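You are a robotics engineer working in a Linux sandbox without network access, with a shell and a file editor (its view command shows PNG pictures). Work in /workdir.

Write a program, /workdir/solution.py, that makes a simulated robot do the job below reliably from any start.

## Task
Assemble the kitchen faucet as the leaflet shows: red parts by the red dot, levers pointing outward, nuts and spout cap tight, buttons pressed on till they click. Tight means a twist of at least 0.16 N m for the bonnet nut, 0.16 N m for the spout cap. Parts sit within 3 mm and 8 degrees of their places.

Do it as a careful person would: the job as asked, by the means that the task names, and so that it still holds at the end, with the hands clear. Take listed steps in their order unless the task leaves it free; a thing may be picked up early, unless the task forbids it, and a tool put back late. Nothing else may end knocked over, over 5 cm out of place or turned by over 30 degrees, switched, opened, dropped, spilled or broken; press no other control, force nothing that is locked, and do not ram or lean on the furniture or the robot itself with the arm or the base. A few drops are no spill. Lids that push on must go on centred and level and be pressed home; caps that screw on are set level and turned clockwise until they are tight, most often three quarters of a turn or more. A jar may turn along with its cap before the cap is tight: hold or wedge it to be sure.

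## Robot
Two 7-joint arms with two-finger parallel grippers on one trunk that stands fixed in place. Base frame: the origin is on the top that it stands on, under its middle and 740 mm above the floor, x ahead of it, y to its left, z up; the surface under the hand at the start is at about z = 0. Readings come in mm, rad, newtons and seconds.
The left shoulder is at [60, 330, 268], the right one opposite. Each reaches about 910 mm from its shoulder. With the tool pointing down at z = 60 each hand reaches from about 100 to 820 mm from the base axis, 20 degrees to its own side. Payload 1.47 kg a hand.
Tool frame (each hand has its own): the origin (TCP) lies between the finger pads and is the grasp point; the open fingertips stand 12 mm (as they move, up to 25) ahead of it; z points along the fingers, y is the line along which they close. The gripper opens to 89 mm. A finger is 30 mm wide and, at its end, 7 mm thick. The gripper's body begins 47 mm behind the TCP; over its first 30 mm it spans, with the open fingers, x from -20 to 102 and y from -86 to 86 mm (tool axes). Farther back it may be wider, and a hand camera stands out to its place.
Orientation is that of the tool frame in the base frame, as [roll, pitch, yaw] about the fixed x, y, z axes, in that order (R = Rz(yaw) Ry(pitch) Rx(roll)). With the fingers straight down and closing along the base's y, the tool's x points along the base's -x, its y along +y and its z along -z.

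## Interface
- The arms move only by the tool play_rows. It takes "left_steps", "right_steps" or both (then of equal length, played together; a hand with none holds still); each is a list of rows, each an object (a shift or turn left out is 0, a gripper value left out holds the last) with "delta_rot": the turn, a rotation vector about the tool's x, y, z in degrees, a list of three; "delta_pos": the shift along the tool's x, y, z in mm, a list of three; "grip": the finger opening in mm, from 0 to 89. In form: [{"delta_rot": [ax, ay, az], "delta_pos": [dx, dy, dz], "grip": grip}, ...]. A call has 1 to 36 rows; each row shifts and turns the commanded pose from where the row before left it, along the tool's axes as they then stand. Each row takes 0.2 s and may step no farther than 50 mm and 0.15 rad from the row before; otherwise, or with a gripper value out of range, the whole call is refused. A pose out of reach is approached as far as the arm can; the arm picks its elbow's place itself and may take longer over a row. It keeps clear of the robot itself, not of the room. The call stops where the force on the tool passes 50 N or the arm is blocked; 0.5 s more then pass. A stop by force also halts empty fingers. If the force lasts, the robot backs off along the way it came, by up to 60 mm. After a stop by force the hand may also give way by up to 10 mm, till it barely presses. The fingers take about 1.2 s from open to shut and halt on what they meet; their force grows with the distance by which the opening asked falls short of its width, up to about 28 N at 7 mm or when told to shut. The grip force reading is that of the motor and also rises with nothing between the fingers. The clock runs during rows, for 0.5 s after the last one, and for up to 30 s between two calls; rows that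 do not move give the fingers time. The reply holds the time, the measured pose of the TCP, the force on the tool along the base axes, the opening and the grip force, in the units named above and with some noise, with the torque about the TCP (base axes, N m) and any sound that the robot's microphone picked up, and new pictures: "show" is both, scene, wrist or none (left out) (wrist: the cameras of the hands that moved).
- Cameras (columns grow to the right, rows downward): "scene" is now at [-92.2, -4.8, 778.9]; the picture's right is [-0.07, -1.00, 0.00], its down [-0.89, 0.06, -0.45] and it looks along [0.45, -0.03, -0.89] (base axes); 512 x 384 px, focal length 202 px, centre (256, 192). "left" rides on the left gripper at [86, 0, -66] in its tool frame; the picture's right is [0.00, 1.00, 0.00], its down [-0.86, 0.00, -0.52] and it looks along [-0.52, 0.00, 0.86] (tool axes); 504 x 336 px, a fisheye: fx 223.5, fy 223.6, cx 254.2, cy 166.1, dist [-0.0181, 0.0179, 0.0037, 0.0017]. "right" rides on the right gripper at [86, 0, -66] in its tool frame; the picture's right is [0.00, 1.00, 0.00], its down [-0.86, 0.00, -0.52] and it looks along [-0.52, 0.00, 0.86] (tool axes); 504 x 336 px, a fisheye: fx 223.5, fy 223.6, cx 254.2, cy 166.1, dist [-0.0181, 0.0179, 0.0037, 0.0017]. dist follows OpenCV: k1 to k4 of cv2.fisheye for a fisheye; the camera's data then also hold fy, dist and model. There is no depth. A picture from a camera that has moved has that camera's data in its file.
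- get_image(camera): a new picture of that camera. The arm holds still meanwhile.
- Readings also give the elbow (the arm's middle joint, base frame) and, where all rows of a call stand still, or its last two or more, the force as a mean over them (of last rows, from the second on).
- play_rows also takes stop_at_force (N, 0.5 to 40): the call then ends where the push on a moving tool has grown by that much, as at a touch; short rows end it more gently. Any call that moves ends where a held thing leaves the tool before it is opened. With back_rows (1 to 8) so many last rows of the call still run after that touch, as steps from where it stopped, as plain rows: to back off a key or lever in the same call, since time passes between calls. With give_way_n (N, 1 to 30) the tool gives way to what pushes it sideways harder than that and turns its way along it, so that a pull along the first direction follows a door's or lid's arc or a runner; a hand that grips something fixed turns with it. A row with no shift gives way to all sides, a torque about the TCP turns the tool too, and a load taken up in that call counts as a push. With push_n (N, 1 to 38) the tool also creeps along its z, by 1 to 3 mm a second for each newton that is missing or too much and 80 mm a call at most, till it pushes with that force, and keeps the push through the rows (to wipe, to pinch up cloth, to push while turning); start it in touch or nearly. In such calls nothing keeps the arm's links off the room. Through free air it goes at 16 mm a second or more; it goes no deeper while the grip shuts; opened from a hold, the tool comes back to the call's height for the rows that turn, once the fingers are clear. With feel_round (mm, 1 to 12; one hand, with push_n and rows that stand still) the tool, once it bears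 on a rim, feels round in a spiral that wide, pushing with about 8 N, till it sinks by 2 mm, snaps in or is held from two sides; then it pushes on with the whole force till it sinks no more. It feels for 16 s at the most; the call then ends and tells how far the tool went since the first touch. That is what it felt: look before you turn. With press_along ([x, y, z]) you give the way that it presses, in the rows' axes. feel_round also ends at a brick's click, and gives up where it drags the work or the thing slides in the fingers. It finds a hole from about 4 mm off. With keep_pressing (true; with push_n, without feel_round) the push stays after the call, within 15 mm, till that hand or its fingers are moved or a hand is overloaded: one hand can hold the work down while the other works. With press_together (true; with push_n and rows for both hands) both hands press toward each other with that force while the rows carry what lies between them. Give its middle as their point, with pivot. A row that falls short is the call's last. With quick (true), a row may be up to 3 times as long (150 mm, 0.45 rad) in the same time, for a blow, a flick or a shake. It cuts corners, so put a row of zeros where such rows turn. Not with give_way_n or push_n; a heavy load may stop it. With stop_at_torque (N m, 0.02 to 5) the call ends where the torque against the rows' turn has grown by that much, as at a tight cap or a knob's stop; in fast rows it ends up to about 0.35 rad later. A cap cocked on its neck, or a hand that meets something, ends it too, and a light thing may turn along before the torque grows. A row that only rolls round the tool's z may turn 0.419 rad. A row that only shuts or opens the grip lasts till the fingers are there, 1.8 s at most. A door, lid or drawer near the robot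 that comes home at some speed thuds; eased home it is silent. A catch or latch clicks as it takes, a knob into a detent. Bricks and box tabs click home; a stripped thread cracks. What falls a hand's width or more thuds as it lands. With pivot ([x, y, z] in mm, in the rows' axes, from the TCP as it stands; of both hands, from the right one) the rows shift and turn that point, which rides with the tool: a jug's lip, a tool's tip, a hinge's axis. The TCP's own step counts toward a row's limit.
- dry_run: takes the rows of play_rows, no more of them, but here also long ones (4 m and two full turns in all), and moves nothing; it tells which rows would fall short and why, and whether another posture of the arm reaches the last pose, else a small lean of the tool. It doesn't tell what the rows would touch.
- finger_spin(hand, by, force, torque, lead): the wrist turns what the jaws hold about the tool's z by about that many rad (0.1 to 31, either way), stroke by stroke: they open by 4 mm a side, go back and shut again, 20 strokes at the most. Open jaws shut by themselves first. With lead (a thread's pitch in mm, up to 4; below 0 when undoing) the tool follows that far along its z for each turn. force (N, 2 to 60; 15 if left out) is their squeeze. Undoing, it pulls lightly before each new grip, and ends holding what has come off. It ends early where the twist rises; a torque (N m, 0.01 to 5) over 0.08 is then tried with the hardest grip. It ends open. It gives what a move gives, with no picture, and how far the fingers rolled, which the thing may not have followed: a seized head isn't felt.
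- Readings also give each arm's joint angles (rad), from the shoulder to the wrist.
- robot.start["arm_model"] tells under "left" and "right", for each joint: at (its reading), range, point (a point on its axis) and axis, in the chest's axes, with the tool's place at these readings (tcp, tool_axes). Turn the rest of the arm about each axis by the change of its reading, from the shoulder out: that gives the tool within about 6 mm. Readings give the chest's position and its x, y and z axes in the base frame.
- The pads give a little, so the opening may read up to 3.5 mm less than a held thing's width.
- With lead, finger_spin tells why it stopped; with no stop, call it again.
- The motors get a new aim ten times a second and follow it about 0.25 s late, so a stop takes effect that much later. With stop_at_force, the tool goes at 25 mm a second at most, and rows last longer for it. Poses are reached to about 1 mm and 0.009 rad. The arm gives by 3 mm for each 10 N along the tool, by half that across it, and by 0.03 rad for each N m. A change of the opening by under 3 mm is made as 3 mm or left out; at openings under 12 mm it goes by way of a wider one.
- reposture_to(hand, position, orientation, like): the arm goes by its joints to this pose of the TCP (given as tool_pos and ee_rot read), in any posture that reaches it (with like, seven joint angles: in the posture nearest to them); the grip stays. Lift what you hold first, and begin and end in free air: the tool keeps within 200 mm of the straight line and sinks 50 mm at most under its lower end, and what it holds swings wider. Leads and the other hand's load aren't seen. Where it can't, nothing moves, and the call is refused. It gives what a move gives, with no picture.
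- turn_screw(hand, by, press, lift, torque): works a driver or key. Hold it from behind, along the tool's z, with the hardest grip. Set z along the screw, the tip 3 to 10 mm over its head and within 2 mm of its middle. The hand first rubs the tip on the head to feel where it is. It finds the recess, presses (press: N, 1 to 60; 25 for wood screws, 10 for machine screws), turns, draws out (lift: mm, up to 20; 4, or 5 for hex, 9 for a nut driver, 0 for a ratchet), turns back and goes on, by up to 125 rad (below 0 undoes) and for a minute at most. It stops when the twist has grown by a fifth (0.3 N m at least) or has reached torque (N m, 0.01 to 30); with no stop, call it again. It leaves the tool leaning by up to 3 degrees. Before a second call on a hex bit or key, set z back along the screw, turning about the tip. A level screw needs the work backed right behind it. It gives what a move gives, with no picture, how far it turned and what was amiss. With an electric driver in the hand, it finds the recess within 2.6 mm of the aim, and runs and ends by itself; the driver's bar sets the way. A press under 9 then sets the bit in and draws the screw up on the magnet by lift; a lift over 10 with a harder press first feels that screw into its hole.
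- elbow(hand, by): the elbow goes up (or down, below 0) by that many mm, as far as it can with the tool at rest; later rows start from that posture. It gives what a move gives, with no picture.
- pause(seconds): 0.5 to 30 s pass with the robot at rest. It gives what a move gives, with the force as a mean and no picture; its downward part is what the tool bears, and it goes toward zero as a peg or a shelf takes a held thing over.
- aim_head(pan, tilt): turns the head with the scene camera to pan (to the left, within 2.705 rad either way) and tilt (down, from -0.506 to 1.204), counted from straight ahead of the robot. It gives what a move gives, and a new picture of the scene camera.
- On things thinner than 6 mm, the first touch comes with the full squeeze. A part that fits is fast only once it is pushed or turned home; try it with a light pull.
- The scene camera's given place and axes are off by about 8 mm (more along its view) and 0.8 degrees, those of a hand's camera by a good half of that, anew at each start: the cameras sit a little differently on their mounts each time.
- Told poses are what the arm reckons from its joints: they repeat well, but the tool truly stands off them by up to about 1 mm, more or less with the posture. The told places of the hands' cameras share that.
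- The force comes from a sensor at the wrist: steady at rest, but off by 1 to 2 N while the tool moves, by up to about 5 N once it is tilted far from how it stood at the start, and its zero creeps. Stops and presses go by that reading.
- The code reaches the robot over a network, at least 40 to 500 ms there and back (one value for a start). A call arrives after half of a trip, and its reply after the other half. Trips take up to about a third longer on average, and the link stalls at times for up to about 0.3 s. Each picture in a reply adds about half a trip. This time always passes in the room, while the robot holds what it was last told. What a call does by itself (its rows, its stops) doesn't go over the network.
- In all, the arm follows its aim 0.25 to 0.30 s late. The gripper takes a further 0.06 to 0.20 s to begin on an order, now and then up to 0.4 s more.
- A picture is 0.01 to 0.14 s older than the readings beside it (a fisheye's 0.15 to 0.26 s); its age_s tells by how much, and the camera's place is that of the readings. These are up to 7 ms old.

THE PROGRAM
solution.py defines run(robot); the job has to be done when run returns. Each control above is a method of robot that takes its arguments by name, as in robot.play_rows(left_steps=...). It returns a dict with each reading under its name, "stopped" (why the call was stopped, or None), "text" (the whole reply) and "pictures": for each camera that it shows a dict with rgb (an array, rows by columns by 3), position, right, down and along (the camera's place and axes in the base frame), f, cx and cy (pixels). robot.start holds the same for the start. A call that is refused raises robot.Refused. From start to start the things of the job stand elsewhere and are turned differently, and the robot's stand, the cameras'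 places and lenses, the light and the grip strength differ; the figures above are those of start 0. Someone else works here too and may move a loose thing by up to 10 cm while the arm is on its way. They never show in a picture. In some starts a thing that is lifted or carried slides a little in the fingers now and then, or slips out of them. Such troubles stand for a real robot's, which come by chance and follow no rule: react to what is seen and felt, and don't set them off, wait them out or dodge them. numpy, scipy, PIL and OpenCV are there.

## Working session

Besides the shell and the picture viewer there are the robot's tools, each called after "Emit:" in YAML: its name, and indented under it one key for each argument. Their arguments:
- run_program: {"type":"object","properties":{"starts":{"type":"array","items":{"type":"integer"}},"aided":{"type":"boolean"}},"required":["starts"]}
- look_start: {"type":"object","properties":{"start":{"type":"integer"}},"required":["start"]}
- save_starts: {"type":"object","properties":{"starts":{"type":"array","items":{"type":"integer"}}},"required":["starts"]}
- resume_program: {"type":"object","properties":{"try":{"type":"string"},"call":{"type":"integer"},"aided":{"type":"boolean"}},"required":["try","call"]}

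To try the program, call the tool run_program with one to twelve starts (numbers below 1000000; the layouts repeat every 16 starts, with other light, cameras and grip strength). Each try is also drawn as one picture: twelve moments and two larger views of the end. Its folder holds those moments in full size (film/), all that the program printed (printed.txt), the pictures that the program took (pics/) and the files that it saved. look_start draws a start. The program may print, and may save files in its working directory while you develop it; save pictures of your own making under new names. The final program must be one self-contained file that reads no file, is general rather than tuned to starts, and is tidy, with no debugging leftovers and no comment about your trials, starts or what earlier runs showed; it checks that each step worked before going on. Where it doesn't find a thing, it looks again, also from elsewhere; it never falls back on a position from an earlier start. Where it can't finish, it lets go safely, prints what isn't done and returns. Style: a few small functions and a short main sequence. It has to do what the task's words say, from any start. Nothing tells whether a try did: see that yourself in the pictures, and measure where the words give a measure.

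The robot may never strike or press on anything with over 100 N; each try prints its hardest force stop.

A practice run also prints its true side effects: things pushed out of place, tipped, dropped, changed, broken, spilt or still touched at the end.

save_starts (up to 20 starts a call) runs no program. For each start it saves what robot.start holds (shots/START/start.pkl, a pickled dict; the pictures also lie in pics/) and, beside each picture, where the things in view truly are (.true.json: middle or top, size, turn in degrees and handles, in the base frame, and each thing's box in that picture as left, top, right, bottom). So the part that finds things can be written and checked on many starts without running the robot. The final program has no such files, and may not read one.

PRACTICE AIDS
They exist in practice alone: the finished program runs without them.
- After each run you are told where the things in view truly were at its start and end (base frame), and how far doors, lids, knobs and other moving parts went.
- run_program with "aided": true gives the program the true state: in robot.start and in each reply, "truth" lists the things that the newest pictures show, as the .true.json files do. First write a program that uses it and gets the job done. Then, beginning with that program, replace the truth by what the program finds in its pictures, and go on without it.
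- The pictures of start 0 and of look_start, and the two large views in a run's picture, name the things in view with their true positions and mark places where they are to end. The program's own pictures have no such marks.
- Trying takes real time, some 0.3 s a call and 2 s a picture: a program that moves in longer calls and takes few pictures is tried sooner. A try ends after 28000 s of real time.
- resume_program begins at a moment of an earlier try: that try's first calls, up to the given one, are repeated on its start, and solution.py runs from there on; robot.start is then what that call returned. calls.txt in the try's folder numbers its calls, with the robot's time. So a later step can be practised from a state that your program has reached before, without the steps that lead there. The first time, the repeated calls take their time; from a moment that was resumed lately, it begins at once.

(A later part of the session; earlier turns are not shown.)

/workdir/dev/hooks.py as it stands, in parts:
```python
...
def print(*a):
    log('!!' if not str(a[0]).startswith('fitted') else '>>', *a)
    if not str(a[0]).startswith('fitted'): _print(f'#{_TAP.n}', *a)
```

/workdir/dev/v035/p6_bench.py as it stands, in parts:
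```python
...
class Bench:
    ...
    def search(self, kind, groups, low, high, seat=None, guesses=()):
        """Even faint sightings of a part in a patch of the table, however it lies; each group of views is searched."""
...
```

Emit:
run_program:
  starts: [5000,5001,5002,5003,5004,5005,5006,5007]

```text
start 5000: the program ran to its end; ended at 2221 s after 895 calls; force stops 0; side effects: none; picture: runs/035_start5000/film.png
truly, at the start (base frame, mm): hot cartridge middle [270.0, -54.0, 30.0], turned 57.0 degrees; bell cover middle [283.0, -122.0, 20.0], turned 82.0 degrees; lever handle middle [112.0, -453.0, 8.0], turned -9.0 degrees; cold cartridge middle [283.0, 181.0, 30.0], turned 117.0 degrees; bell cover middle [518.0, 126.0, 20.0], turned -7.0 degrees; lever handle middle [340.0, -584.0, 8.0], turned -32.0 degrees; spray diverter middle [344.0, 129.0, 14.0], turned 164.0 degrees; bearing ring middle [334.0, 270.0, 5.0], turned -178.0 degrees; swivel spout middle [505.0, -537.0, 24.0], turned 169.0 degrees; bonnet nut middle [261.0, 48.0, 8.0], turned 132.0 degrees; hot button middle [216.0, -417.0, 6.0], turned 123.0 degrees; bonnet nut middle [162.0, 205.0, 8.0], turned -122.0 degrees; cold button middle [270.0, -223.0, 6.0], turned 115.0 degrees; spout cap middle [288.0, -394.0, 16.0], turned 70.0 degrees; leaflet middle [621.0, -175.0, 133.0], turned -84.0 degrees
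truly, at the end (base frame, mm): hot cartridge middle [400.0, -48.0, 93.0], turned 90.0 degrees; bell cover middle [400.0, -252.0, 82.0], turned 92.0 degrees; lever handle middle [400.0, -278.0, 110.0], turned -90.0 degrees; cold cartridge middle [400.0, -252.0, 93.0], turned 90.0 degrees; bell cover middle [401.0, -47.0, 82.0], turned -52.0 degrees; lever handle middle [401.0, -21.0, 110.0], turned 89.0 degrees; spray diverter middle [400.0, -149.0, 122.0], turned 133.0 degrees; bearing ring middle [400.0, -151.0, 67.0], turned 135.0 degrees; swivel spout middle [330.0, -150.0, 114.0], turned -91.0 degrees; hot button middle [400.0, -48.0, 125.0], turned 168.0 degrees; cold button middle [400.0, -252.0, 125.0], turned -155.0 degrees; spout cap middle [400.0, -150.0, 128.0], turned -136.0 degrees
fitted: red cartridge
fitted: blue cartridge
fitted: nut
the nut has slipped out
fitted: nut
the bell has slipped out
the bell is not where it was
the bell has slipped out
the bell has slipped out
fitted: bell
fitted: bell
fitted: diverter
fitted: ring
fitted: spout
fitted: cap
fitted: lever
fitted: lever
fitted: red button
fitted: blue button

start 5001: the program ran to its end; ended at 1369 s after 623 calls; force stops 0; side effects: none; picture: runs/035_start5001/film.png
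truly, at the start (base frame, mm): hot cartridge middle [333.0, 330.0, 30.0], turned 18.0 degrees; bell cover middle [322.0, 74.0, 20.0], turned 12.0 degrees; lever handle middle [241.0, -571.0, 8.0], turned 17.0 degrees; cold cartridge middle [91.0, 109.0, 30.0], turned -166.0 degrees; bell cover middle [283.0, 163.0, 20.0], turned -137.0 degrees; lever handle middle [237.0, -286.0, 8.0], turned 27.0 degrees; spray diverter middle [327.0, -1.0, 14.0], turned -33.0 degrees; bearing ring middle [555.0, 269.0, 5.0], turned -49.0 degrees; swivel spout middle [443.0, -446.0, 25.0], turned -77.0 degrees; bonnet nut middle [187.0, -120.0, 8.0], turned 20.0 degrees; hot button middle [273.0, -466.0, 6.0], turned 123.0 degrees; bonnet nut middle [188.0, 155.0, 8.0], turned 13.0 degrees; cold button middle [281.0, -370.0, 6.0], turned 131.0 degrees; spout cap middle [275.0, -175.0, 16.0], turned 156.0 degrees; leaflet middle [588.0, -120.0, 133.0], turned -89.0 degrees
truly, at the end (base frame, mm): hot cartridge middle [400.0, -48.0, 93.0], turned -90.0 degrees; bell cover middle [400.0, -49.0, 82.0], turned 11.0 degrees; lever handle middle [400.0, -22.0, 110.0], turned 90.0 degrees; cold cartridge middle [400.0, -252.0, 93.0], turned -89.0 degrees; bell cover middle [400.0, -252.0, 82.0], turned -153.0 degrees; lever handle middle [400.0, -279.0, 110.0], turned -90.0 degrees; bearing ring middle [400.0, -150.0, 67.0], turned -95.0 degrees; swivel spout middle [330.0, -149.0, 114.0], turned -91.0 degrees; hot button middle [400.0, -48.0, 125.0], turned -147.0 degrees; cold button middle [400.0, -252.0, 125.0], turned 146.0 degrees; spout cap middle [400.0, -150.0, 128.0], turned -99.0 degrees
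fitted: red cartridge
fitted: blue cartridge
fitted: nut
fitted: nut
fitted: bell
fitted: bell
fitted: diverter
fitted: ring
the lever is not where it was
fitted: spout
fitted: cap
fitted: lever
fitted: lever
fitted: red button
fitted: blue button

start 5002: the program ran to its end; ended at 1337 s after 688 calls; force stops 0; side effects: none; picture: runs/035_start5002/film.png
truly, at the start (base frame, mm): hot cartridge middle [323.0, -130.0, 30.0], turned 80.0 degrees; bell cover middle [309.0, -55.0, 20.0], turned 62.0 degrees; lever handle middle [294.0, 27.0, 8.0], turned -174.0 degrees; cold cartridge middle [418.0, 144.0, 30.0], turned -128.0 degrees; bell cover middle [553.0, 231.0, 20.0], turned 38.0 degrees; lever handle middle [330.0, -372.0, 8.0], turned 5.0 degrees; spray diverter middle [177.0, 181.0, 14.0], turned -94.0 degrees; bearing ring middle [248.0, 318.0, 5.0], turned -69.0 degrees; swivel spout middle [345.0, -363.0, 24.0], turned 155.0 degrees; bonnet nut middle [251.0, 135.0, 8.0], turned -90.0 degrees; hot button middle [262.0, -393.0, 6.0], turned 153.0 degrees; bonnet nut middle [325.0, 222.0, 8.0], turned 151.0 degrees; cold button middle [249.0, -284.0, 6.0], turned -117.0 degrees; spout cap middle [296.0, -185.0, 16.0], turned 158.0 degrees; leaflet middle [639.0, -115.0, 133.0], turned -91.0 degrees
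truly, at the end (base frame, mm): hot cartridge middle [400.0, 52.0, 93.0], turned 90.0 degrees; bell cover middle [400.0, 52.0, 82.0], turned -179.0 degrees; lever handle middle [401.0, 79.0, 110.0], turned 90.0 degrees; cold cartridge middle [400.0, -152.0, 93.0], turned -91.0 degrees; bell cover middle [400.0, -152.0, 82.0], turned -8.0 degrees; lever handle middle [399.0, -179.0, 110.0], turned -92.0 degrees; bearing ring middle [401.0, -49.0, 67.0], turned -117.0 degrees; swivel spout middle [330.0, -49.0, 114.0], turned -91.0 degrees; hot button middle [400.0, 52.0, 125.0], turned -162.0 degrees; cold button middle [400.0, -152.0, 125.0], turned -137.0 degrees; spout cap middle [400.0, -50.0, 128.0], turned -44.0 degrees
fitted: red cartridge
fitted: blue cartridge
fitted: nut
fitted: nut
fitted: bell
fitted: bell
fitted: diverter
fitted: ring
fitted: spout
fitted: cap
fitted: lever
fitted: lever
fitted: red button
the blue button has slipped out
fitted: blue button

start 5003: the program ran to its end; ended at 1620 s after 721 calls; force stops 0; side effects: none; picture: runs/035_start5003/film.png
truly, at the start (base frame, mm): hot cartridge middle [296.0, -75.0, 30.0], turned 113.0 degrees; bell cover middle [277.0, 57.0, 20.0], turned 13.0 degrees; lever handle middle [216.0, -83.0, 8.0], turned -101.0 degrees; cold cartridge middle [523.0, 288.0, 30.0], turned -135.0 degrees; bell cover middle [189.0, 268.0, 20.0], turned -112.0 degrees; lever handle middle [279.0, -281.0, 8.0], turned -94.0 degrees; spray diverter middle [498.0, 20.0, 14.0], turned 136.0 degrees; bearing ring middle [259.0, 378.0, 5.0], turned -118.0 degrees; swivel spout middle [443.0, -435.0, 22.0], turned -132.0 degrees; bonnet nut middle [135.0, 92.0, 8.0], turned 135.0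 degrees; hot button middle [144.0, -229.0, 6.0], turned -49.0 degrees; bonnet nut middle [239.0, 186.0, 8.0], turned 179.0 degrees; cold button middle [300.0, -25.0, 6.0], turned 59.0 degrees; spout cap middle [345.0, -286.0, 16.0], turned 168.0 degrees; leaflet middle [673.0, -75.0, 133.0], turned -90.0 degrees
truly, at the end (base frame, mm): bell cover middle [401.0, 52.0, 82.0], turned 12.0 degrees; lever handle middle [400.0, -179.0, 110.0], turned -90.0 degrees; bell cover middle [400.0, -152.0, 82.0], turned -141.0 degrees; lever handle middle [400.0, 79.0, 110.0], turned 90.0 degrees; bearing ring middle [401.0, -51.0, 67.0], turned -164.0 degrees; swivel spout middle [330.0, -49.0, 114.0], turned -91.0 degrees; hot button middle [400.0, 52.0, 125.0], turned -64.0 degrees; cold button middle [400.0, -152.0, 125.0], turned -1.0 degrees; spout cap middle [400.0, -50.0, 128.0], turned -44.0 degrees
fitted: red cartridge
fitted: blue cartridge
fitted: nut
fitted: nut
fitted: bell
fitted: bell
fitted: diverter
fitted: ring
fitted: spout
the cap is not where it was
fitted: cap
fitted: lever
fitted: lever
fitted: red button
fitted: blue button

start 5004: the program ran to its end; ended at 1381 s after 656 calls; force stops 0; side effects: none; picture: runs/035_start5004/film.png
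truly, at the start (base frame, mm): hot cartridge middle [294.0, 249.0, 30.0], turned 63.0 degrees; bell cover middle [283.0, 133.0, 20.0], turned 44.0 degrees; lever handle middle [184.0, -306.0, 8.0], turned -66.0 degrees; cold cartridge middle [146.0, 179.0, 30.0], turned -77.0 degrees; bell cover middle [180.0, -169.0, 20.0], turned 92.0 degrees; lever handle middle [291.0, -594.0, 8.0], turned 87.0 degrees; spray diverter middle [463.0, -52.0, 14.0], turned 37.0 degrees; bearing ring middle [110.0, 51.0, 5.0], turned -8.0 degrees; swivel spout middle [444.0, -559.0, 29.0], turned -121.0 degrees; bonnet nut middle [259.0, -2.0, 8.0], turned -169.0 degrees; hot button middle [181.0, -481.0, 6.0], turned 117.0 degrees; bonnet nut middle [161.0, -18.0, 8.0], turned 71.0 degrees; cold button middle [231.0, -422.0, 6.0], turned 47.0 degrees; spout cap middle [295.0, -460.0, 16.0], turned -50.0 degrees; leaflet middle [597.0, -156.0, 133.0], turned -92.0 degrees
truly, at the end (base frame, mm): hot cartridge middle [350.0, -98.0, 93.0], turned 90.0 degrees; bell cover middle [350.0, -302.0, 82.0], turned -16.0 degrees; lever handle middle [350.0, -72.0, 110.0], turned 91.0 degrees; cold cartridge middle [350.0, -302.0, 93.0], turned -90.0 degrees; bell cover middle [350.0, -98.0, 82.0], turned 60.0 degrees; lever handle middle [350.0, -329.0, 110.0], turned -90.0 degrees; spray diverter middle [351.0, -200.0, 122.0], turned 22.0 degrees; bearing ring middle [351.0, -200.0, 67.0], turned -55.0 degrees; swivel spout middle [280.0, -200.0, 114.0], turned -91.0 degrees; hot button middle [350.0, -98.0, 125.0], turned -153.0 degrees; cold button middle [350.0, -302.0, 125.0], turned 72.0 degrees; spout cap middle [350.0, -200.0, 128.0], turned 115.0 degrees
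fitted: red cartridge
fitted: blue cartridge
fitted: nut
fitted: nut
fitted: bell
fitted: bell
fitted: diverter
fitted: ring
fitted: spout
fitted: cap
fitted: lever
fitted: lever
fitted: red button
fitted: blue button

start 5005: the program ran to its end; ended at 1451 s after 666 calls; force stops 0; side effects: none; picture: runs/035_start5005/film.png
truly, at the start (base frame, mm): hot cartridge middle [203.0, -112.0, 30.0], turned 114.0 degrees; bell cover middle [53.0, -101.0, 20.0], turned 134.0 degrees; lever handle middle [477.0, -439.0, 8.0], turned 0.0 degrees; cold cartridge middle [183.0, 314.0, 30.0], turned -27.0 degrees; bell cover middle [410.0, 167.0, 20.0], turned 103.0 degrees; lever handle middle [163.0, -246.0, 8.0], turned 41.0 degrees; spray diverter middle [405.0, -82.0, 14.0], turned -136.0 degrees; bearing ring middle [190.0, -56.0, 5.0], turned 78.0 degrees; swivel spout middle [338.0, -430.0, 55.0], turned -10.0 degrees; bonnet nut middle [86.0, 113.0, 8.0], turned 135.0 degrees; hot button middle [195.0, -343.0, 6.0], turned -12.0 degrees; bonnet nut middle [86.0, -5.0, 8.0], turned 111.0 degrees; cold button middle [148.0, -143.0, 6.0], turned 65.0 degrees; spout cap middle [251.0, -314.0, 16.0], turned 51.0 degrees; leaflet middle [553.0, -137.0, 133.0], turned -85.0 degrees
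truly, at the end (base frame, mm): hot cartridge middle [300.0, 2.0, 93.0], turned 89.0 degrees; bell cover middle [301.0, -203.0, 82.0], turned 104.0 degrees; lever handle middle [300.0, 29.0, 110.0], turned 91.0 degrees; cold cartridge middle [300.0, -202.0, 93.0], turned -90.0 degrees; bell cover middle [301.0, 2.0, 82.0], turned 58.0 degrees; lever handle middle [299.0, -229.0, 110.0], turned -91.0 degrees; spray diverter middle [301.0, -100.0, 122.0], turned -136.0 degrees; bearing ring middle [300.0, -99.0, 67.0], turned 121.0 degrees; swivel spout middle [230.0, -100.0, 114.0], turned -91.0 degrees; bonnet nut middle [300.0, -202.0, 82.0], turned -121.0 degrees; hot button middle [300.0, 2.0, 125.0], turned -33.0 degrees; cold button middle [300.0, -202.0, 125.0], turned 20.0 degrees; spout cap middle [300.0, -100.0, 128.0], turned -127.0 degrees
fitted: red cartridge
fitted: blue cartridge
the fingers have no proper hold on the nut
fitted: nut
fitted: nut
fitted: bell
fitted: bell
fitted: diverter
fitted: ring
fitted: spout
fitted: cap
fitted: lever
fitted: lever
fitted: red button
fitted: blue button

start 5006: the program ran to its end; ended at 1455 s after 634 calls; force stops 0; side effects: none; picture: runs/035_start5006/film.png
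truly, at the start (base frame, mm): hot cartridge middle [488.0, 244.0, 30.0], turned -19.0 degrees; bell cover middle [322.0, 295.0, 20.0], turned 63.0 degrees; lever handle middle [145.0, -45.0, 8.0], turned 147.0 degrees; cold cartridge middle [387.0, 229.0, 30.0], turned -94.0 degrees; bell cover middle [238.0, 15.0, 20.0], turned -77.0 degrees; lever handle middle [334.0, -8.0, 8.0], turned -82.0 degrees; spray diverter middle [302.0, 124.0, 14.0], turned 23.0 degrees; bearing ring middle [89.0, 106.0, 5.0], turned -21.0 degrees; swivel spout middle [503.0, -328.0, 43.0], turned -131.0 degrees; bonnet nut middle [191.0, 234.0, 8.0], turned 140.0 degrees; hot button middle [264.0, -275.0, 6.0], turned 74.0 degrees; bonnet nut middle [200.0, 311.0, 8.0], turned 60.0 degrees; cold button middle [241.0, -328.0, 6.0], turned -143.0 degrees; spout cap middle [318.0, -225.0, 16.0], turned -104.0 degrees; leaflet middle [617.0, -15.0, 133.0], turned -86.0 degrees
truly, at the end (base frame, mm): bell cover middle [401.0, -103.0, 82.0], turned 32.0 degrees; lever handle middle [400.0, -129.0, 110.0], turned -91.0 degrees; cold cartridge middle [400.0, -102.0, 93.0], turned -90.0 degrees; bell cover middle [400.0, 102.0, 82.0], turned -32.0 degrees; lever handle middle [400.0, 128.0, 110.0], turned 90.0 degrees; bearing ring middle [401.0, 0.0, 67.0], turned 7.0 degrees; swivel spout middle [330.0, 1.0, 114.0], turned -91.0 degrees; cold button middle [400.0, -102.0, 125.0], turned -19.0 degrees; spout cap middle [400.0, 0.0, 128.0], turned 15.0 degrees
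fitted: red cartridge
fitted: blue cartridge
fitted: nut
fitted: nut
fitted: bell
fitted: bell
fitted: diverter
fitted: ring
fitted: spout
fitted: cap
fitted: lever
fitted: lever
fitted: red button
fitted: blue button

start 5007: the program ran to its end; ended at 1436 s after 617 calls; force stops 0; side effects: none; picture: runs/035_start5007/film.png
truly, at the start (base frame, mm): hot cartridge middle [512.0, 136.0, 30.0], turned -11.0 degrees; bell cover middle [339.0, 114.0, 20.0], turned -37.0 degrees; lever handle middle [284.0, -223.0, 8.0], turned -22.0 degrees; cold cartridge middle [460.0, 302.0, 30.0], turned -94.0 degrees; bell cover middle [483.0, 75.0, 20.0], turned -85.0 degrees; lever handle middle [100.0, -511.0, 8.0], turned -127.0 degrees; spray diverter middle [310.0, -83.0, 14.0], turned -45.0 degrees; bearing ring middle [252.0, 134.0, 5.0], turned 124.0 degrees; swivel spout middle [488.0, -556.0, 24.0], turned -51.0 degrees; bonnet nut middle [203.0, -46.0, 8.0], turned 88.0 degrees; hot button middle [188.0, -353.0, 6.0], turned -162.0 degrees; bonnet nut middle [118.0, 50.0, 8.0], turned 82.0 degrees; cold button middle [148.0, -254.0, 6.0], turned -86.0 degrees; spout cap middle [308.0, -380.0, 16.0], turned -125.0 degrees; leaflet middle [661.0, -94.0, 133.0], turned -94.0 degrees
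truly, at the end (base frame, mm): hot cartridge middle [400.0, -48.0, 93.0], turned -90.0 degrees; bell cover middle [400.0, -252.0, 82.0], turned -83.0 degrees; lever handle middle [400.0, -22.0, 110.0], turned 90.0 degrees; cold cartridge middle [400.0, -252.0, 93.0], turned -90.0 degrees; bell cover middle [401.0, -49.0, 82.0], turned -100.0 degrees; lever handle middle [400.0, -279.0, 110.0], turned -91.0 degrees; spray diverter middle [400.0, -150.0, 122.0], turned -15.0 degrees; bearing ring middle [401.0, -150.0, 67.0], turned 107.0 degrees; swivel spout middle [330.0, -150.0, 114.0], turned -91.0 degrees; hot button middle [400.0, -48.0, 125.0], turned -147.0 degrees; cold button middle [400.0, -252.0, 125.0], turned 112.0 degrees; spout cap middle [400.0, -150.0, 128.0], turned 24.0 degrees
fitted: red cartridge
fitted: blue cartridge
fitted: nut
fitted: nut
fitted: bell
fitted: bell
fitted: diverter
fitted: ring
fitted: spout
fitted: cap
fitted: lever
fitted: lever
fitted: red button
fitted: blue button
```

```bash
cd /workdir; md5sum solution.py dev/final_035.py; ls runs/035_start5006 runs/035_start5006/film; ls runs/035_start5006/pics | tail -8
```

```text
f42030657e61912f53cc40c02b9c5a86  solution.py
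f42030657e61912f53cc40c02b9c5a86  dev/final_035.py
runs/035_start5006:
calls.txt
film
film.png
pics
printed.txt
solution.py

runs/035_start5006/film:
00_0s.png
01_42s.png
02_72s.png
03_149s.png
04_223s.png
05_321s.png
06_445s.png
07_613s.png
08_767s.png
09_1074s.png
10_1262s.png
11_1455s.png
668_right.json
668_right.png
671_right.json
671_right.png
673_right.json
673_right.png
683_right.json
683_right.png
```

View /workdir/runs/035_start5006/film.png

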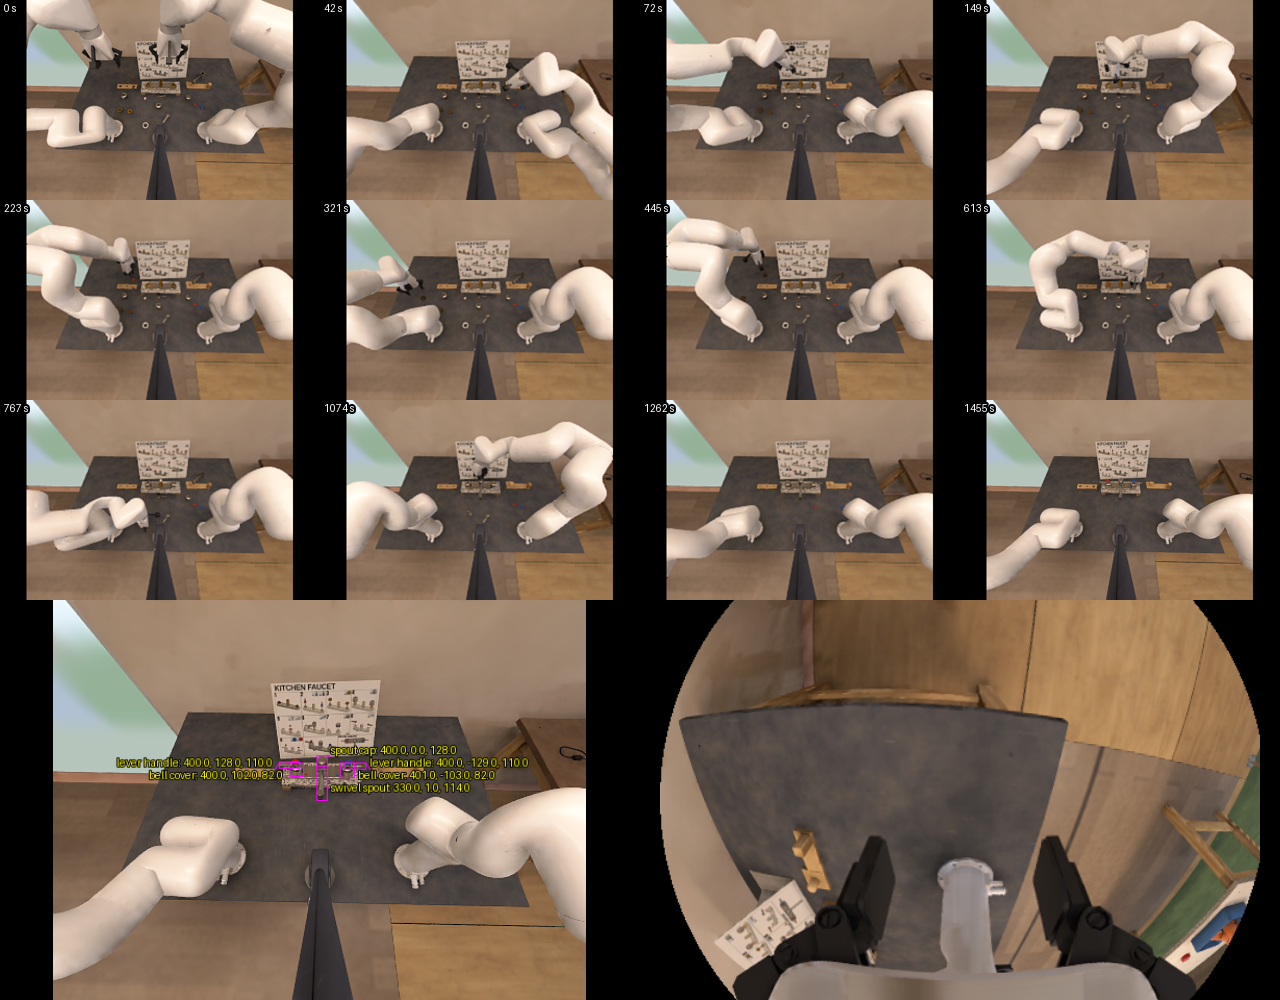

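```bash
cd /workdir; cat > dev/ends.py <<'P'
import sys,glob,cv2,numpy as np,re
run=sys.argv[1]; tiles=[]
for d in sorted(glob.glob(f'/workdir/runs/{run}_start*')):
    pics=sorted(glob.glob(d+'/pics/*.png'),key=lambda p:int(re.search(r'(\d+)_\w+\.png',p)[1]))
    im=cv2.imread(pics[-1])[20:320,40:464].copy()
    cv2.putText(im,d.split('_')[-1],(4,16),0,0.55,(0,255,255),1); tiles.append(im)
while len(tiles)%3: tiles.append(tiles[0]*0)
cv2.imwrite(f'/workdir/dev/ends_{run}.png',np.vstack([np.hstack(tiles[i:i+3]) for i in range(0,len(tiles),3)]))
P
python3 dev/ends.py 035; python3 - <<'P'
import cv2
im=cv2.imread('/workdir/runs/035_start5006/film/11_1455s.png'); print(im.shape)
h,w=im.shape[:2]; c=im[int(h*.33):int(h*.56),int(w*.37):int(w*.63)]
cv2.imwrite('/workdir/dev/end5006.png',cv2.resize(c,None,fx=6,fy=6,interpolation=cv2.INTER_CUBIC))
P
```

```text
(400, 640, 3)
```

View /workdir/dev/ends_035.png

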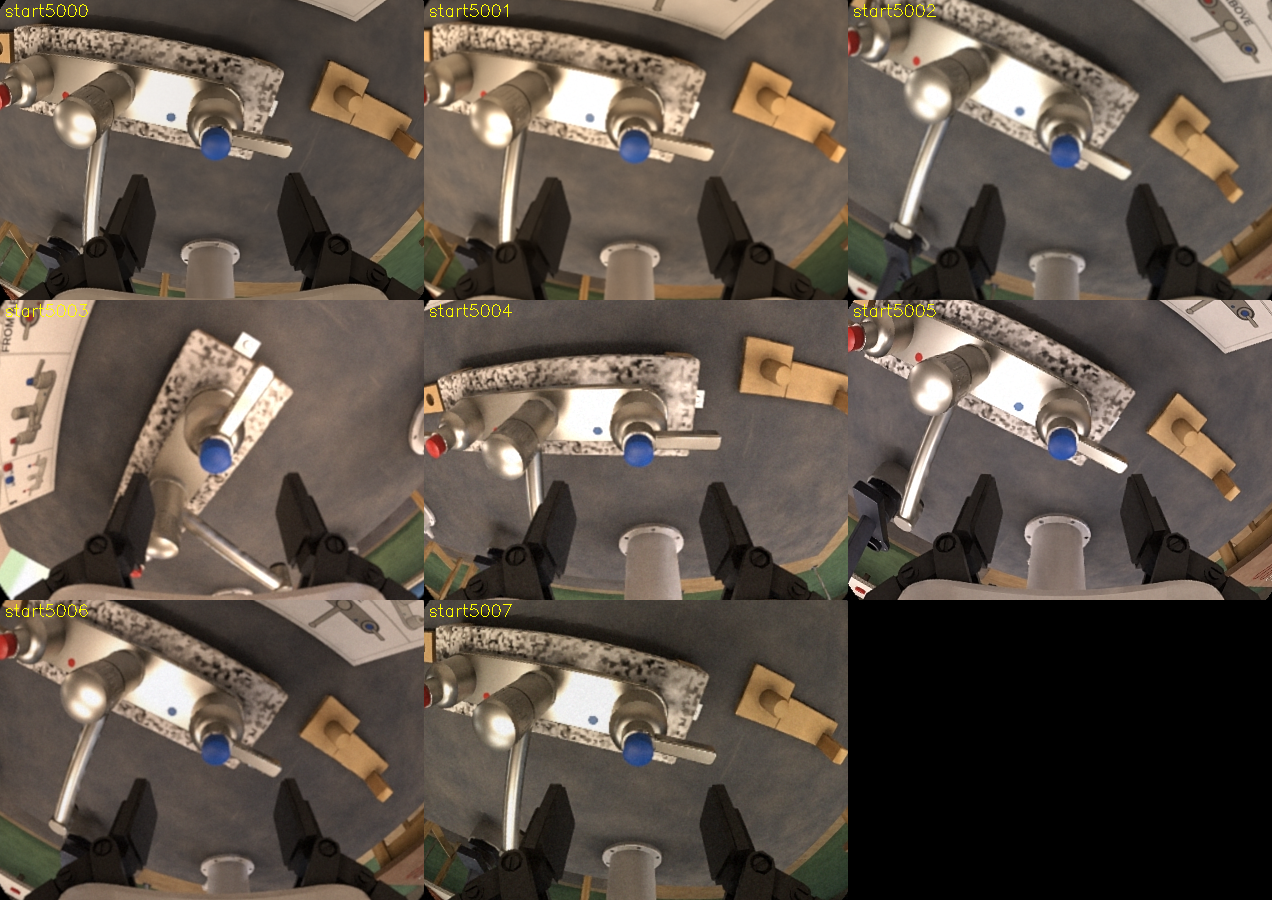

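View /workdir/dev/end5006.png

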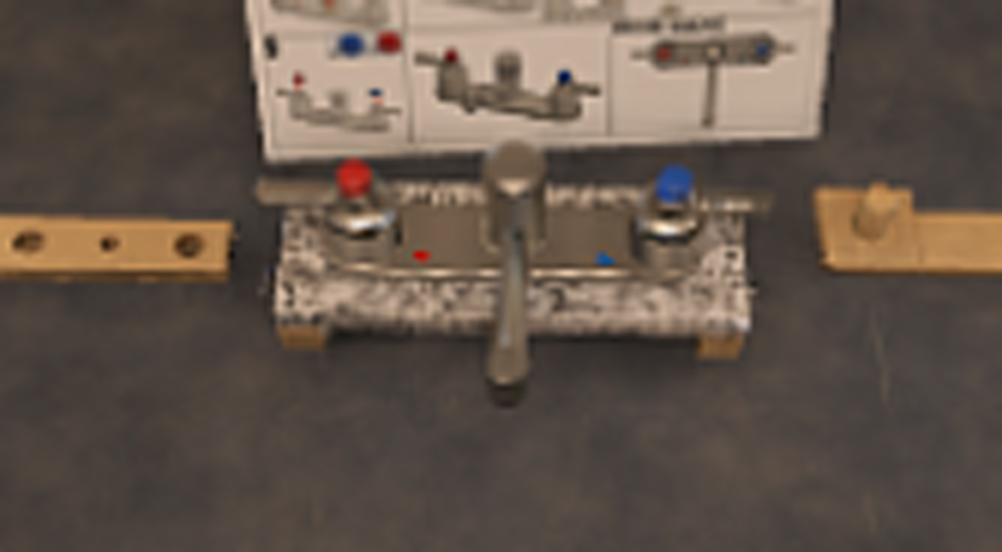

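```bash
cd /workdir; for d in runs/035_start*; do echo "$d: $(grep -c finger_spin $d/calls.txt) spins"; done; grep -A0 finger_spin runs/035_start5000/calls.txt | cut -c1-260; echo; grep -h finger_spin runs/034_*/log.txt | sed -E 's/.*finger_spin/spin/; s/ p=.* g=[0-9.]+//' | cut -c1-260 | sed -E 's/[0-9]+\.[0-9]+ rad/X rad/g' | sort | uniq -c | sort -rn | head -12
```

```text
runs/035_start5000: 3 spins
runs/035_start5001: 3 spins
runs/035_start5002: 3 spins
runs/035_start5003: 3 spins
runs/035_start5004: 3 spins
runs/035_start5005: 3 spins
runs/035_start5006: 3 spins
runs/035_start5007: 3 spins
183 428.0 s finger_spin
--
265 627.9 s finger_spin
--
734 1885.5 s finger_spin

     11 spin {'by': 4.0, 'force': 60, 'torque': 0.25, 'lead': 1.6} fingers rolled: 1.484 | strokes: 3 | stopped: the twist at the wrist rose to the torque asked for
      8 spin {'by': 4.0, 'force': 60, 'torque': 0.25, 'lead': 1.6} fingers rolled: 1.466 | strokes: 3 | stopped: the twist at the wrist rose to the torque asked for
      2 spin {'by': 4.0, 'force': 60, 'torque': 0.25, 'lead': 1.6} fingers rolled: 1.449 | strokes: 3 | stopped: the twist at the wrist rose to the torque asked for
      1 spin {'by': 4.0, 'force': 60, 'torque': 0.25, 'lead': 1.6} fingers rolled: 1.833 | strokes: 3 | stopped: the twist at the wrist rose to the torque asked for
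      1 spin {'by': 4.0, 'force': 60, 'torque': 0.25, 'lead': 1.6} fingers rolled: 1.588 | strokes: 3 | stopped: the twist at the wrist rose to the torque asked for
      1 spin {'by': 4.0, 'force': 60, 'torque': 0.25, 'lead': 1.6} fingers rolled: 1.501 | strokes: 3 | stopped: the twist at the wrist rose to the torque asked for
```

Emit:
run_program:
  starts: [5008,5009,5010,5011,5012,5013,5014,5015]

```text
start 5008: the program ran to its end; ended at 1398 s after 608 calls; force stops 0; side effects: none; picture: runs/036_start5008/film.png
truly, at the start (base frame, mm): hot cartridge middle [476.0, 135.0, 30.0], turned 133.0 degrees; bell cover middle [268.0, 302.0, 20.0], turned 67.0 degrees; lever handle middle [186.0, -110.0, 8.0], turned -4.0 degrees; cold cartridge middle [489.0, -53.0, 30.0], turned -104.0 degrees; bell cover middle [506.0, 253.0, 20.0], turned 169.0 degrees; lever handle middle [145.0, -169.0, 8.0], turned -169.0 degrees; spray diverter middle [419.0, 362.0, 14.0], turned -9.0 degrees; bearing ring middle [342.0, 343.0, 5.0], turned 91.0 degrees; swivel spout middle [375.0, -396.0, 29.0], turned 144.0 degrees; bonnet nut middle [173.0, 4.0, 8.0], turned -149.0 degrees; hot button middle [202.0, -262.0, 6.0], turned 75.0 degrees; bonnet nut middle [299.0, 65.0, 8.0], turned 24.0 degrees; cold button middle [178.0, -219.0, 6.0], turned -17.0 degrees; spout cap middle [339.0, -264.0, 16.0], turned 27.0 degrees; leaflet middle [654.0, -36.0, 133.0], turned -83.0 degrees
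truly, at the end (base frame, mm): bell cover middle [401.0, -153.0, 82.0], turned 5.0 degrees; lever handle middle [400.0, 78.0, 110.0], turned 90.0 degrees; cold cartridge middle [400.0, -152.0, 93.0], turned -90.0 degrees; bell cover middle [401.0, 51.0, 82.0], turned 123.0 degrees; lever handle middle [399.0, -178.0, 110.0], turned -92.0 degrees; spray diverter middle [399.0, -51.0, 122.0], turned -55.0 degrees; bearing ring middle [401.0, -51.0, 67.0], turned 46.0 degrees; swivel spout middle [330.0, -50.0, 114.0], turned -91.0 degrees; hot button middle [400.0, 52.0, 125.0], turned 79.0 degrees; cold button middle [400.0, -152.0, 125.0], turned -47.0 degrees; spout cap middle [400.0, -50.0, 128.0], turned 158.0 degrees
fitted: red cartridge
fitted: blue cartridge
fitted: nut
fitted: nut
fitted: bell
fitted: bell
fitted: diverter
fitted: ring
fitted: spout
fitted: cap
fitted: lever
fitted: lever
fitted: red button
fitted: blue button

start 5009: the program ran to its end; ended at 1103 s after 572 calls; force stops 0; side effects: none; picture: runs/036_start5009/film.png
truly, at the start (base frame, mm): hot cartridge middle [310.0, -158.0, 30.0], turned -86.0 degrees; bell cover middle [242.0, 310.0, 20.0], turned -61.0 degrees; cold cartridge middle [246.0, 204.0, 30.0], turned -160.0 degrees; bell cover middle [205.0, -16.0, 20.0], turned 155.0 degrees; lever handle middle [312.0, -409.0, 8.0], turned -81.0 degrees; spray diverter middle [302.0, 197.0, 14.0], turned -35.0 degrees; bearing ring middle [343.0, 318.0, 5.0], turned 97.0 degrees; swivel spout middle [509.0, -385.0, 24.0], turned 174.0 degrees; bonnet nut middle [224.0, 112.0, 8.0], turned 129.0 degrees; hot button middle [132.0, -192.0, 6.0], turned -57.0 degrees; bonnet nut middle [67.0, 103.0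, 8.0], turned -165.0 degrees; cold button middle [254.0, -146.0, 6.0], turned -179.0 degrees; spout cap middle [286.0, -259.0, 16.0], turned -167.0 degrees; leaflet middle [602.0, 8.0, 133.0], turned -81.0 degrees
truly, at the end (base frame, mm): bell cover middle [400.0, -152.0, 82.0], turned -122.0 degrees; lever handle middle [400.0, 79.0, 110.0], turned 90.0 degrees; cold cartridge middle [400.0, -152.0, 93.0], turned -90.0 degrees; bell cover middle [400.0, 53.0, 82.0], turned 138.0 degrees; lever handle middle [400.0, -179.0, 110.0], turned -90.0 degrees; spray diverter middle [400.0, -51.0, 122.0], turned -36.0 degrees; bearing ring middle [401.0, -51.0, 67.0], turned 53.0 degrees; swivel spout middle [330.0, -49.0, 114.0], turned -92.0 degrees; hot button middle [400.0, 52.0, 125.0], turned -71.0 degrees; cold button middle [400.0, -152.0, 125.0], turned -179.0 degrees; spout cap middle [400.0, -50.0, 128.0], turned -48.0 degrees
fitted: red cartridge
fitted: blue cartridge
fitted: nut
fitted: nut
fitted: bell
fitted: bell
fitted: diverter
fitted: ring
fitted: spout
fitted: cap
fitted: lever
fitted: lever
fitted: red button
fitted: blue button

start 5010: the program ran to its end; ended at 1315 s after 646 calls; force stops 0; side effects: none; picture: runs/036_start5010/film.png
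truly, at the start (base frame, mm): hot cartridge middle [137.0, 124.0, 30.0], turned -140.0 degrees; bell cover middle [127.0, -88.0, 20.0], turned -140.0 degrees; lever handle middle [103.0, -453.0, 8.0], turned -140.0 degrees; cold cartridge middle [334.0, 67.0, 30.0], turned -176.0 degrees; bell cover middle [307.0, 170.0, 20.0], turned -58.0 degrees; lever handle middle [496.0, -304.0, 8.0], turned 101.0 degrees; spray diverter middle [271.0, 51.0, 14.0], turned 156.0 degrees; bearing ring middle [314.0, 262.0, 5.0], turned 26.0 degrees; swivel spout middle [343.0, -517.0, 25.0], turned -43.0 degrees; bonnet nut middle [208.0, -133.0, 8.0], turned -27.0 degrees; hot button middle [161.0, -310.0, 6.0], turned -57.0 degrees; bonnet nut middle [189.0, -11.0, 8.0], turned -3.0 degrees; cold button middle [239.0, -341.0, 6.0], turned 51.0 degrees; spout cap middle [326.0, -162.0, 16.0], turned 157.0 degrees
truly, at the end (base frame, mm): hot cartridge middle [400.0, -48.0, 93.0], turned -89.0 degrees; bell cover middle [400.0, -252.0, 82.0], turned 160.0 degrees; lever handle middle [400.0, -278.0, 110.0], turned -90.0 degrees; cold cartridge middle [400.0, -252.0, 93.0], turned -90.0 degrees; bell cover middle [400.0, -49.0, 82.0], turned -59.0 degrees; lever handle middle [400.0, -22.0, 110.0], turned 91.0 degrees; bearing ring middle [400.0, -151.0, 67.0], turned -19.0 degrees; swivel spout middle [330.0, -150.0, 114.0], turned -91.0 degrees; hot button middle [400.0, -48.0, 125.0], turned -58.0 degrees; cold button middle [400.0, -252.0, 125.0], turned 66.0 degrees; spout cap middle [400.0, -150.0, 128.0], turned 39.0 degrees
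fitted: red cartridge
fitted: blue cartridge
fitted: nut
fitted: nut
fitted: bell
fitted: bell
fitted: diverter
fitted: ring
fitted: spout
fitted: cap
fitted: lever
fitted: lever
fitted: red button
fitted: blue button

start 5011: the program ran to its end; ended at 1359 s after 644 calls; force stops 0; side effects: none; picture: runs/036_start5011/film.png
truly, at the start (base frame, mm): hot cartridge middle [188.0, 189.0, 30.0], turned 42.0 degrees; bell cover middle [92.0, 50.0, 20.0], turned 95.0 degrees; lever handle middle [283.0, -1.0, 8.0], turned -173.0 degrees; cold cartridge middle [462.0, 286.0, 30.0], turned 33.0 degrees; bell cover middle [579.0, 212.0, 20.0], turned -159.0 degrees; lever handle middle [332.0, -402.0, 8.0], turned 169.0 degrees; spray diverter middle [350.0, 262.0, 14.0], turned 167.0 degrees; bearing ring middle [494.0, 3.0, 5.0], turned 79.0 degrees; swivel spout middle [440.0, -372.0, 25.0], turned -141.0 degrees; bonnet nut middle [156.0, -18.0, 8.0], turned -88.0 degrees; hot button middle [180.0, -305.0, 6.0], turned -139.0 degrees; bonnet nut middle [304.0, 156.0, 8.0], turned 94.0 degrees; cold button middle [146.0, -235.0, 6.0], turned 29.0 degrees; spout cap middle [315.0, -298.0, 16.0], turned 63.0 degrees; leaflet middle [654.0, -58.0, 133.0], turned -95.0 degrees
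truly, at the end (base frame, mm): hot cartridge middle [400.0, 52.0, 93.0], turned 91.0 degrees; bell cover middle [399.0, -152.0, 82.0], turned 78.0 degrees; lever handle middle [401.0, 78.0, 110.0], turned 90.0 degrees; bell cover middle [401.0, 51.0, 82.0], turned 155.0 degrees; lever handle middle [400.0, -179.0, 110.0], turned -91.0 degrees; bearing ring middle [401.0, -51.0, 67.0], turned 32.0 degrees; swivel spout middle [330.0, -50.0, 114.0], turned -91.0 degrees; hot button middle [400.0, 52.0, 125.0], turned -123.0 degrees; cold button middle [400.0, -152.0, 125.0], turned 0.0 degrees; spout cap middle [400.0, -50.0, 128.0], turned -146.0 degrees
fitted: red cartridge
fitted: blue cartridge
fitted: nut
fitted: nut
the bell is not where it was
fitted: bell
fitted: bell
fitted: diverter
fitted: ring
fitted: spout
fitted: cap
fitted: lever
fitted: lever
fitted: red button
fitted: blue button

start 5012: the program ran to its end; ended at 1558 s after 683 calls; force stops 0; side effects: none; picture: runs/036_start5012/film.png
truly, at the start (base frame, mm): hot cartridge middle [107.0, 140.0, 30.0], turned 133.0 degrees; bell cover middle [289.0, 253.0, 20.0], turned -110.0 degrees; lever handle middle [61.0, -196.0, 8.0], turned 57.0 degrees; cold cartridge middle [300.0, 82.0, 30.0], turned -138.0 degrees; bell cover middle [320.0, 402.0, 20.0], turned -31.0 degrees; lever handle middle [185.0, -327.0, 8.0], turned -69.0 degrees; spray diverter middle [319.0, 148.0, 14.0], turned -1.0 degrees; bearing ring middle [297.0, 501.0, 5.0], turned 123.0 degrees; swivel spout middle [475.0, -229.0, 24.0], turned -69.0 degrees; bonnet nut middle [256.0, 20.0, 8.0], turned 174.0 degrees; hot button middle [187.0, -93.0, 6.0], turned -120.0 degrees; bonnet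 nut middle [182.0, 222.0, 8.0], turned -21.0 degrees; cold button middle [182.0, -37.0, 6.0], turned -102.0 degrees; spout cap middle [308.0, -162.0, 16.0], turned -81.0 degrees; leaflet middle [601.0, 167.0, 133.0], turned -103.0 degrees
truly, at the end (base frame, mm): bell cover middle [400.0, 152.0, 82.0], turned -110.0 degrees; lever handle middle [401.0, -78.0, 109.0], turned -90.0 degrees; bell cover middle [400.0, -51.0, 82.0], turned -76.0 degrees; lever handle middle [401.0, 178.0, 110.0], turned 90.0 degrees; swivel spout middle [330.0, 50.0, 114.0], turned -90.0 degrees; hot button middle [400.0, 152.0, 125.0], turned -119.0 degrees; cold button middle [400.0, -52.0, 125.0], turned -141.0 degrees; spout cap middle [400.0, 50.0, 128.0], turned 28.0 degrees
fitted: red cartridge
fitted: blue cartridge
fitted: nut
fitted: nut
fitted: bell
fitted: bell
fitted: diverter
fitted: ring
fitted: spout
fitted: cap
fitted: lever
fitted: lever
fitted: red button
the blue button does not go in
fitted: blue button

start 5013: the program ran to its end; ended at 1442 s after 672 calls; force stops 0; side effects: none; picture: runs/036_start5013/film.png
truly, at the start (base frame, mm): hot cartridge middle [459.0, 304.0, 30.0], turned 69.0 degrees; bell cover middle [282.0, 371.0, 20.0], turned 93.0 degrees; lever handle middle [219.0, -172.0, 8.0], turned 86.0 degrees; cold cartridge middle [215.0, 297.0, 30.0], turned 73.0 degrees; bell cover middle [506.0, 435.0, 20.0], turned -43.0 degrees; lever handle middle [313.0, -320.0, 8.0], turned -93.0 degrees; spray diverter middle [340.0, 376.0, 14.0], turned 52.0 degrees; bearing ring middle [226.0, 72.0, 5.0], turned -127.0 degrees; swivel spout middle [438.0, -330.0, 55.0], turned -10.0 degrees; bonnet nut middle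 [77.0, 61.0, 8.0], turned -180.0 degrees; hot button middle [131.0, -211.0, 6.0], turned -62.0 degrees; bonnet nut middle [232.0, 219.0, 8.0], turned 22.0 degrees; cold button middle [294.0, -32.0, 6.0], turned 149.0 degrees; spout cap middle [278.0, -224.0, 16.0], turned -156.0 degrees; leaflet middle [620.0, 122.0, 133.0], turned -88.0 degrees
truly, at the end (base frame, mm): bell cover middle [400.0, 101.0, 82.0], turned 47.0 degrees; lever handle middle [401.0, -129.0, 110.0], turned -89.0 degrees; bell cover middle [401.0, -103.0, 82.0], turned -88.0 degrees; lever handle middle [400.0, 128.0, 110.0], turned 90.0 degrees; bearing ring middle [401.0, 0.0, 67.0], turned -127.0 degrees; swivel spout middle [330.0, 0.0, 114.0], turned -91.0 degrees; hot button middle [400.0, 102.0, 125.0], turned 13.0 degrees; cold button middle [400.0, -102.0, 125.0], turned -111.0 degrees; spout cap middle [400.0, 0.0, 128.0], turned -34.0 degrees
fitted: red cartridge
fitted: blue cartridge
fitted: nut
fitted: nut
fitted: bell
fitted: bell
fitted: diverter
fitted: ring
fitted: spout
fitted: cap
fitted: lever
fitted: lever
fitted: red button
fitted: blue button

start 5014: the program ran to its end; ended at 1855 s after 785 calls; force stops 0; side effects: none; picture: runs/036_start5014/film.png
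truly, at the start (base frame, mm): hot cartridge middle [483.0, 21.0, 30.0], turned -26.0 degrees; bell cover middle [306.0, 221.0, 20.0], turned 19.0 degrees; lever handle middle [158.0, -405.0, 8.0], turned 52.0 degrees; cold cartridge middle [487.0, 270.0, 30.0], turned -169.0 degrees; bell cover middle [266.0, -84.0, 20.0], turned -112.0 degrees; lever handle middle [331.0, -393.0, 8.0], turned 59.0 degrees; spray diverter middle [357.0, 350.0, 14.0], turned 46.0 degrees; bearing ring middle [105.0, 62.0, 5.0], turned 103.0 degrees; swivel spout middle [495.0, -382.0, 31.0], turned 64.0 degrees; bonnet nut middle [299.0, 27.0, 8.0], turned -86.0 degrees; hot button middle [181.0, -194.0, 6.0], turned 8.0 degrees; bonnet nut middle [205.0, 336.0, 8.0], turned 27.0 degrees; cold button middle [150.0, -236.0, 6.0], turned 22.0 degrees; spout cap middle [315.0, -301.0, 16.0], turned 176.0 degrees; leaflet middle [638.0, 13.0, 133.0], turned -95.0 degrees
truly, at the end (base frame, mm): bell cover middle [400.0, -152.0, 82.0], turned 130.0 degrees; lever handle middle [400.0, -179.0, 110.0], turned -90.0 degrees; cold cartridge middle [400.0, -152.0, 93.0], turned 90.0 degrees; bell cover middle [400.0, 51.0, 82.0], turned -112.0 degrees; lever handle middle [400.0, 79.0, 109.0], turned 90.0 degrees; spray diverter middle [400.0, -50.0, 122.0], turned -39.0 degrees; bearing ring middle [401.0, -51.0, 67.0], turned 42.0 degrees; swivel spout middle [330.0, -50.0, 114.0], turned -91.0 degrees; hot button middle [400.0, 52.0, 125.0], turned 10.0 degrees; cold button middle [400.0, -152.0, 125.0], turned -7.0 degrees; spout cap middle [400.0, -50.0, 128.0], turned -24.0 degrees
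fitted: red cartridge
fitted: blue cartridge
fitted: nut
fitted: nut
fitted: bell
the bell has slipped out
fitted: bell
the diverter is not where it was
fitted: diverter
fitted: ring
fitted: spout
fitted: cap
fitted: lever
fitted: lever
fitted: red button
fitted: blue button

start 5015: the program ran to its end; ended at 1407 s after 643 calls; force stops 0; side effects: none; picture: runs/036_start5015/film.png
truly, at the start (base frame, mm): hot cartridge middle [332.0, 229.0, 30.0], turned -174.0 degrees; bell cover middle [587.0, 56.0, 20.0], turned -42.0 degrees; lever handle middle [298.0, -136.0, 8.0], turned 16.0 degrees; cold cartridge middle [328.0, -192.0, 30.0], turned 174.0 degrees; bell cover middle [327.0, 83.0, 20.0], turned 125.0 degrees; lever handle middle [136.0, -543.0, 8.0], turned 61.0 degrees; spray diverter middle [209.0, -94.0, 14.0], turned -171.0 degrees; bearing ring middle [228.0, 232.0, 5.0], turned -13.0 degrees; swivel spout middle [352.0, -511.0, 24.0], turned 171.0 degrees; bonnet nut middle [214.0, -14.0, 8.0], turned -122.0 degrees; hot button middle [299.0, -293.0, 6.0], turned -120.0 degrees; bonnet nut middle [189.0, 165.0, 8.0], turned -134.0 degrees; cold button middle [197.0, -149.0, 6.0], turned -83.0 degrees; spout cap middle [193.0, -237.0, 16.0], turned -6.0 degrees; leaflet middle [615.0, -252.0, 133.0], turned -90.0 degrees
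truly, at the end (base frame, mm): hot cartridge middle [400.0, -48.0, 93.0], turned 90.0 degrees; bell cover middle [400.0, -253.0, 82.0], turned -73.0 degrees; lever handle middle [400.0, -22.0, 110.0], turned 90.0 degrees; bell cover middle [400.0, -48.0, 82.0], turned 124.0 degrees; lever handle middle [399.0, -279.0, 110.0], turned -90.0 degrees; bearing ring middle [401.0, -151.0, 67.0], turned -60.0 degrees; swivel spout middle [330.0, -149.0, 114.0], turned -91.0 degrees; hot button middle [400.0, -48.0, 125.0], turned -45.0 degrees; spout cap middle [400.0, -150.0, 128.0], turned 104.0 degrees
fitted: red cartridge
fitted: blue cartridge
fitted: nut
fitted: nut
fitted: bell
fitted: bell
fitted: diverter
fitted: ring
fitted: spout
fitted: cap
fitted: lever
fitted: lever
fitted: red button
fitted: blue button
```

```bash
cd /workdir; python3 dev/ends.py 036; head -5 runs/036_start5012/calls.txt; for d in runs/036_start*; do echo -n "$(grep -c finger_spin $d/calls.txt) "; done; echo; cat > dev/hid.py <<'P'
"""the first picture after the second nut's tightening, and the last before the spout: the parts that get covered"""
import sys,glob,cv2,numpy as np,re,json
tiles=[]
for d in sorted(glob.glob(f'/workdir/runs/{sys.argv[1]}_start*')):
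    spins=[int(l.split()[0]) for l in open(d+'/calls.txt') if 'finger_spin' in l]
    pics=sorted((int(re.search(r'(\d+)_\w+\.png',p)[1]),p) for p in glob.glob(d+'/pics/*.png'))
    for k in spins:
        n,p=next(x for x in pics if x[0]>k)
        im=cv2.resize(cv2.imread(p)[70:250,134:374],(212,159),interpolation=cv2.INTER_AREA)
        cv2.putText(im,f"{d[-4:]} #{n}",(4,14),0,0.45,(0,255,255),1); tiles.append(im)
cv2.imwrite(f'/workdir/dev/hid_{sys.argv[1]}.png',np.vstack([np.hstack(tiles[i:i+6]) for i in range(0,len(tiles),6)]))
P
python3 dev/hid.py 036; python3 dev/hid.py 035; python3 - <<'P'
import cv2,numpy as np
cv2.imwrite('/workdir/dev/hid.png',np.vstack([cv2.imread(f'/workdir/dev/hid_{r}.png') for r in ('035','036')]))
P
```

```text
1 0.1 s dry_run
2 8.1 s play_rows
3 9.2 s play_rows
4 9.4 s dry_run
5 17.3 s play_rows
3 3 3 3 3 3 3 3 
```

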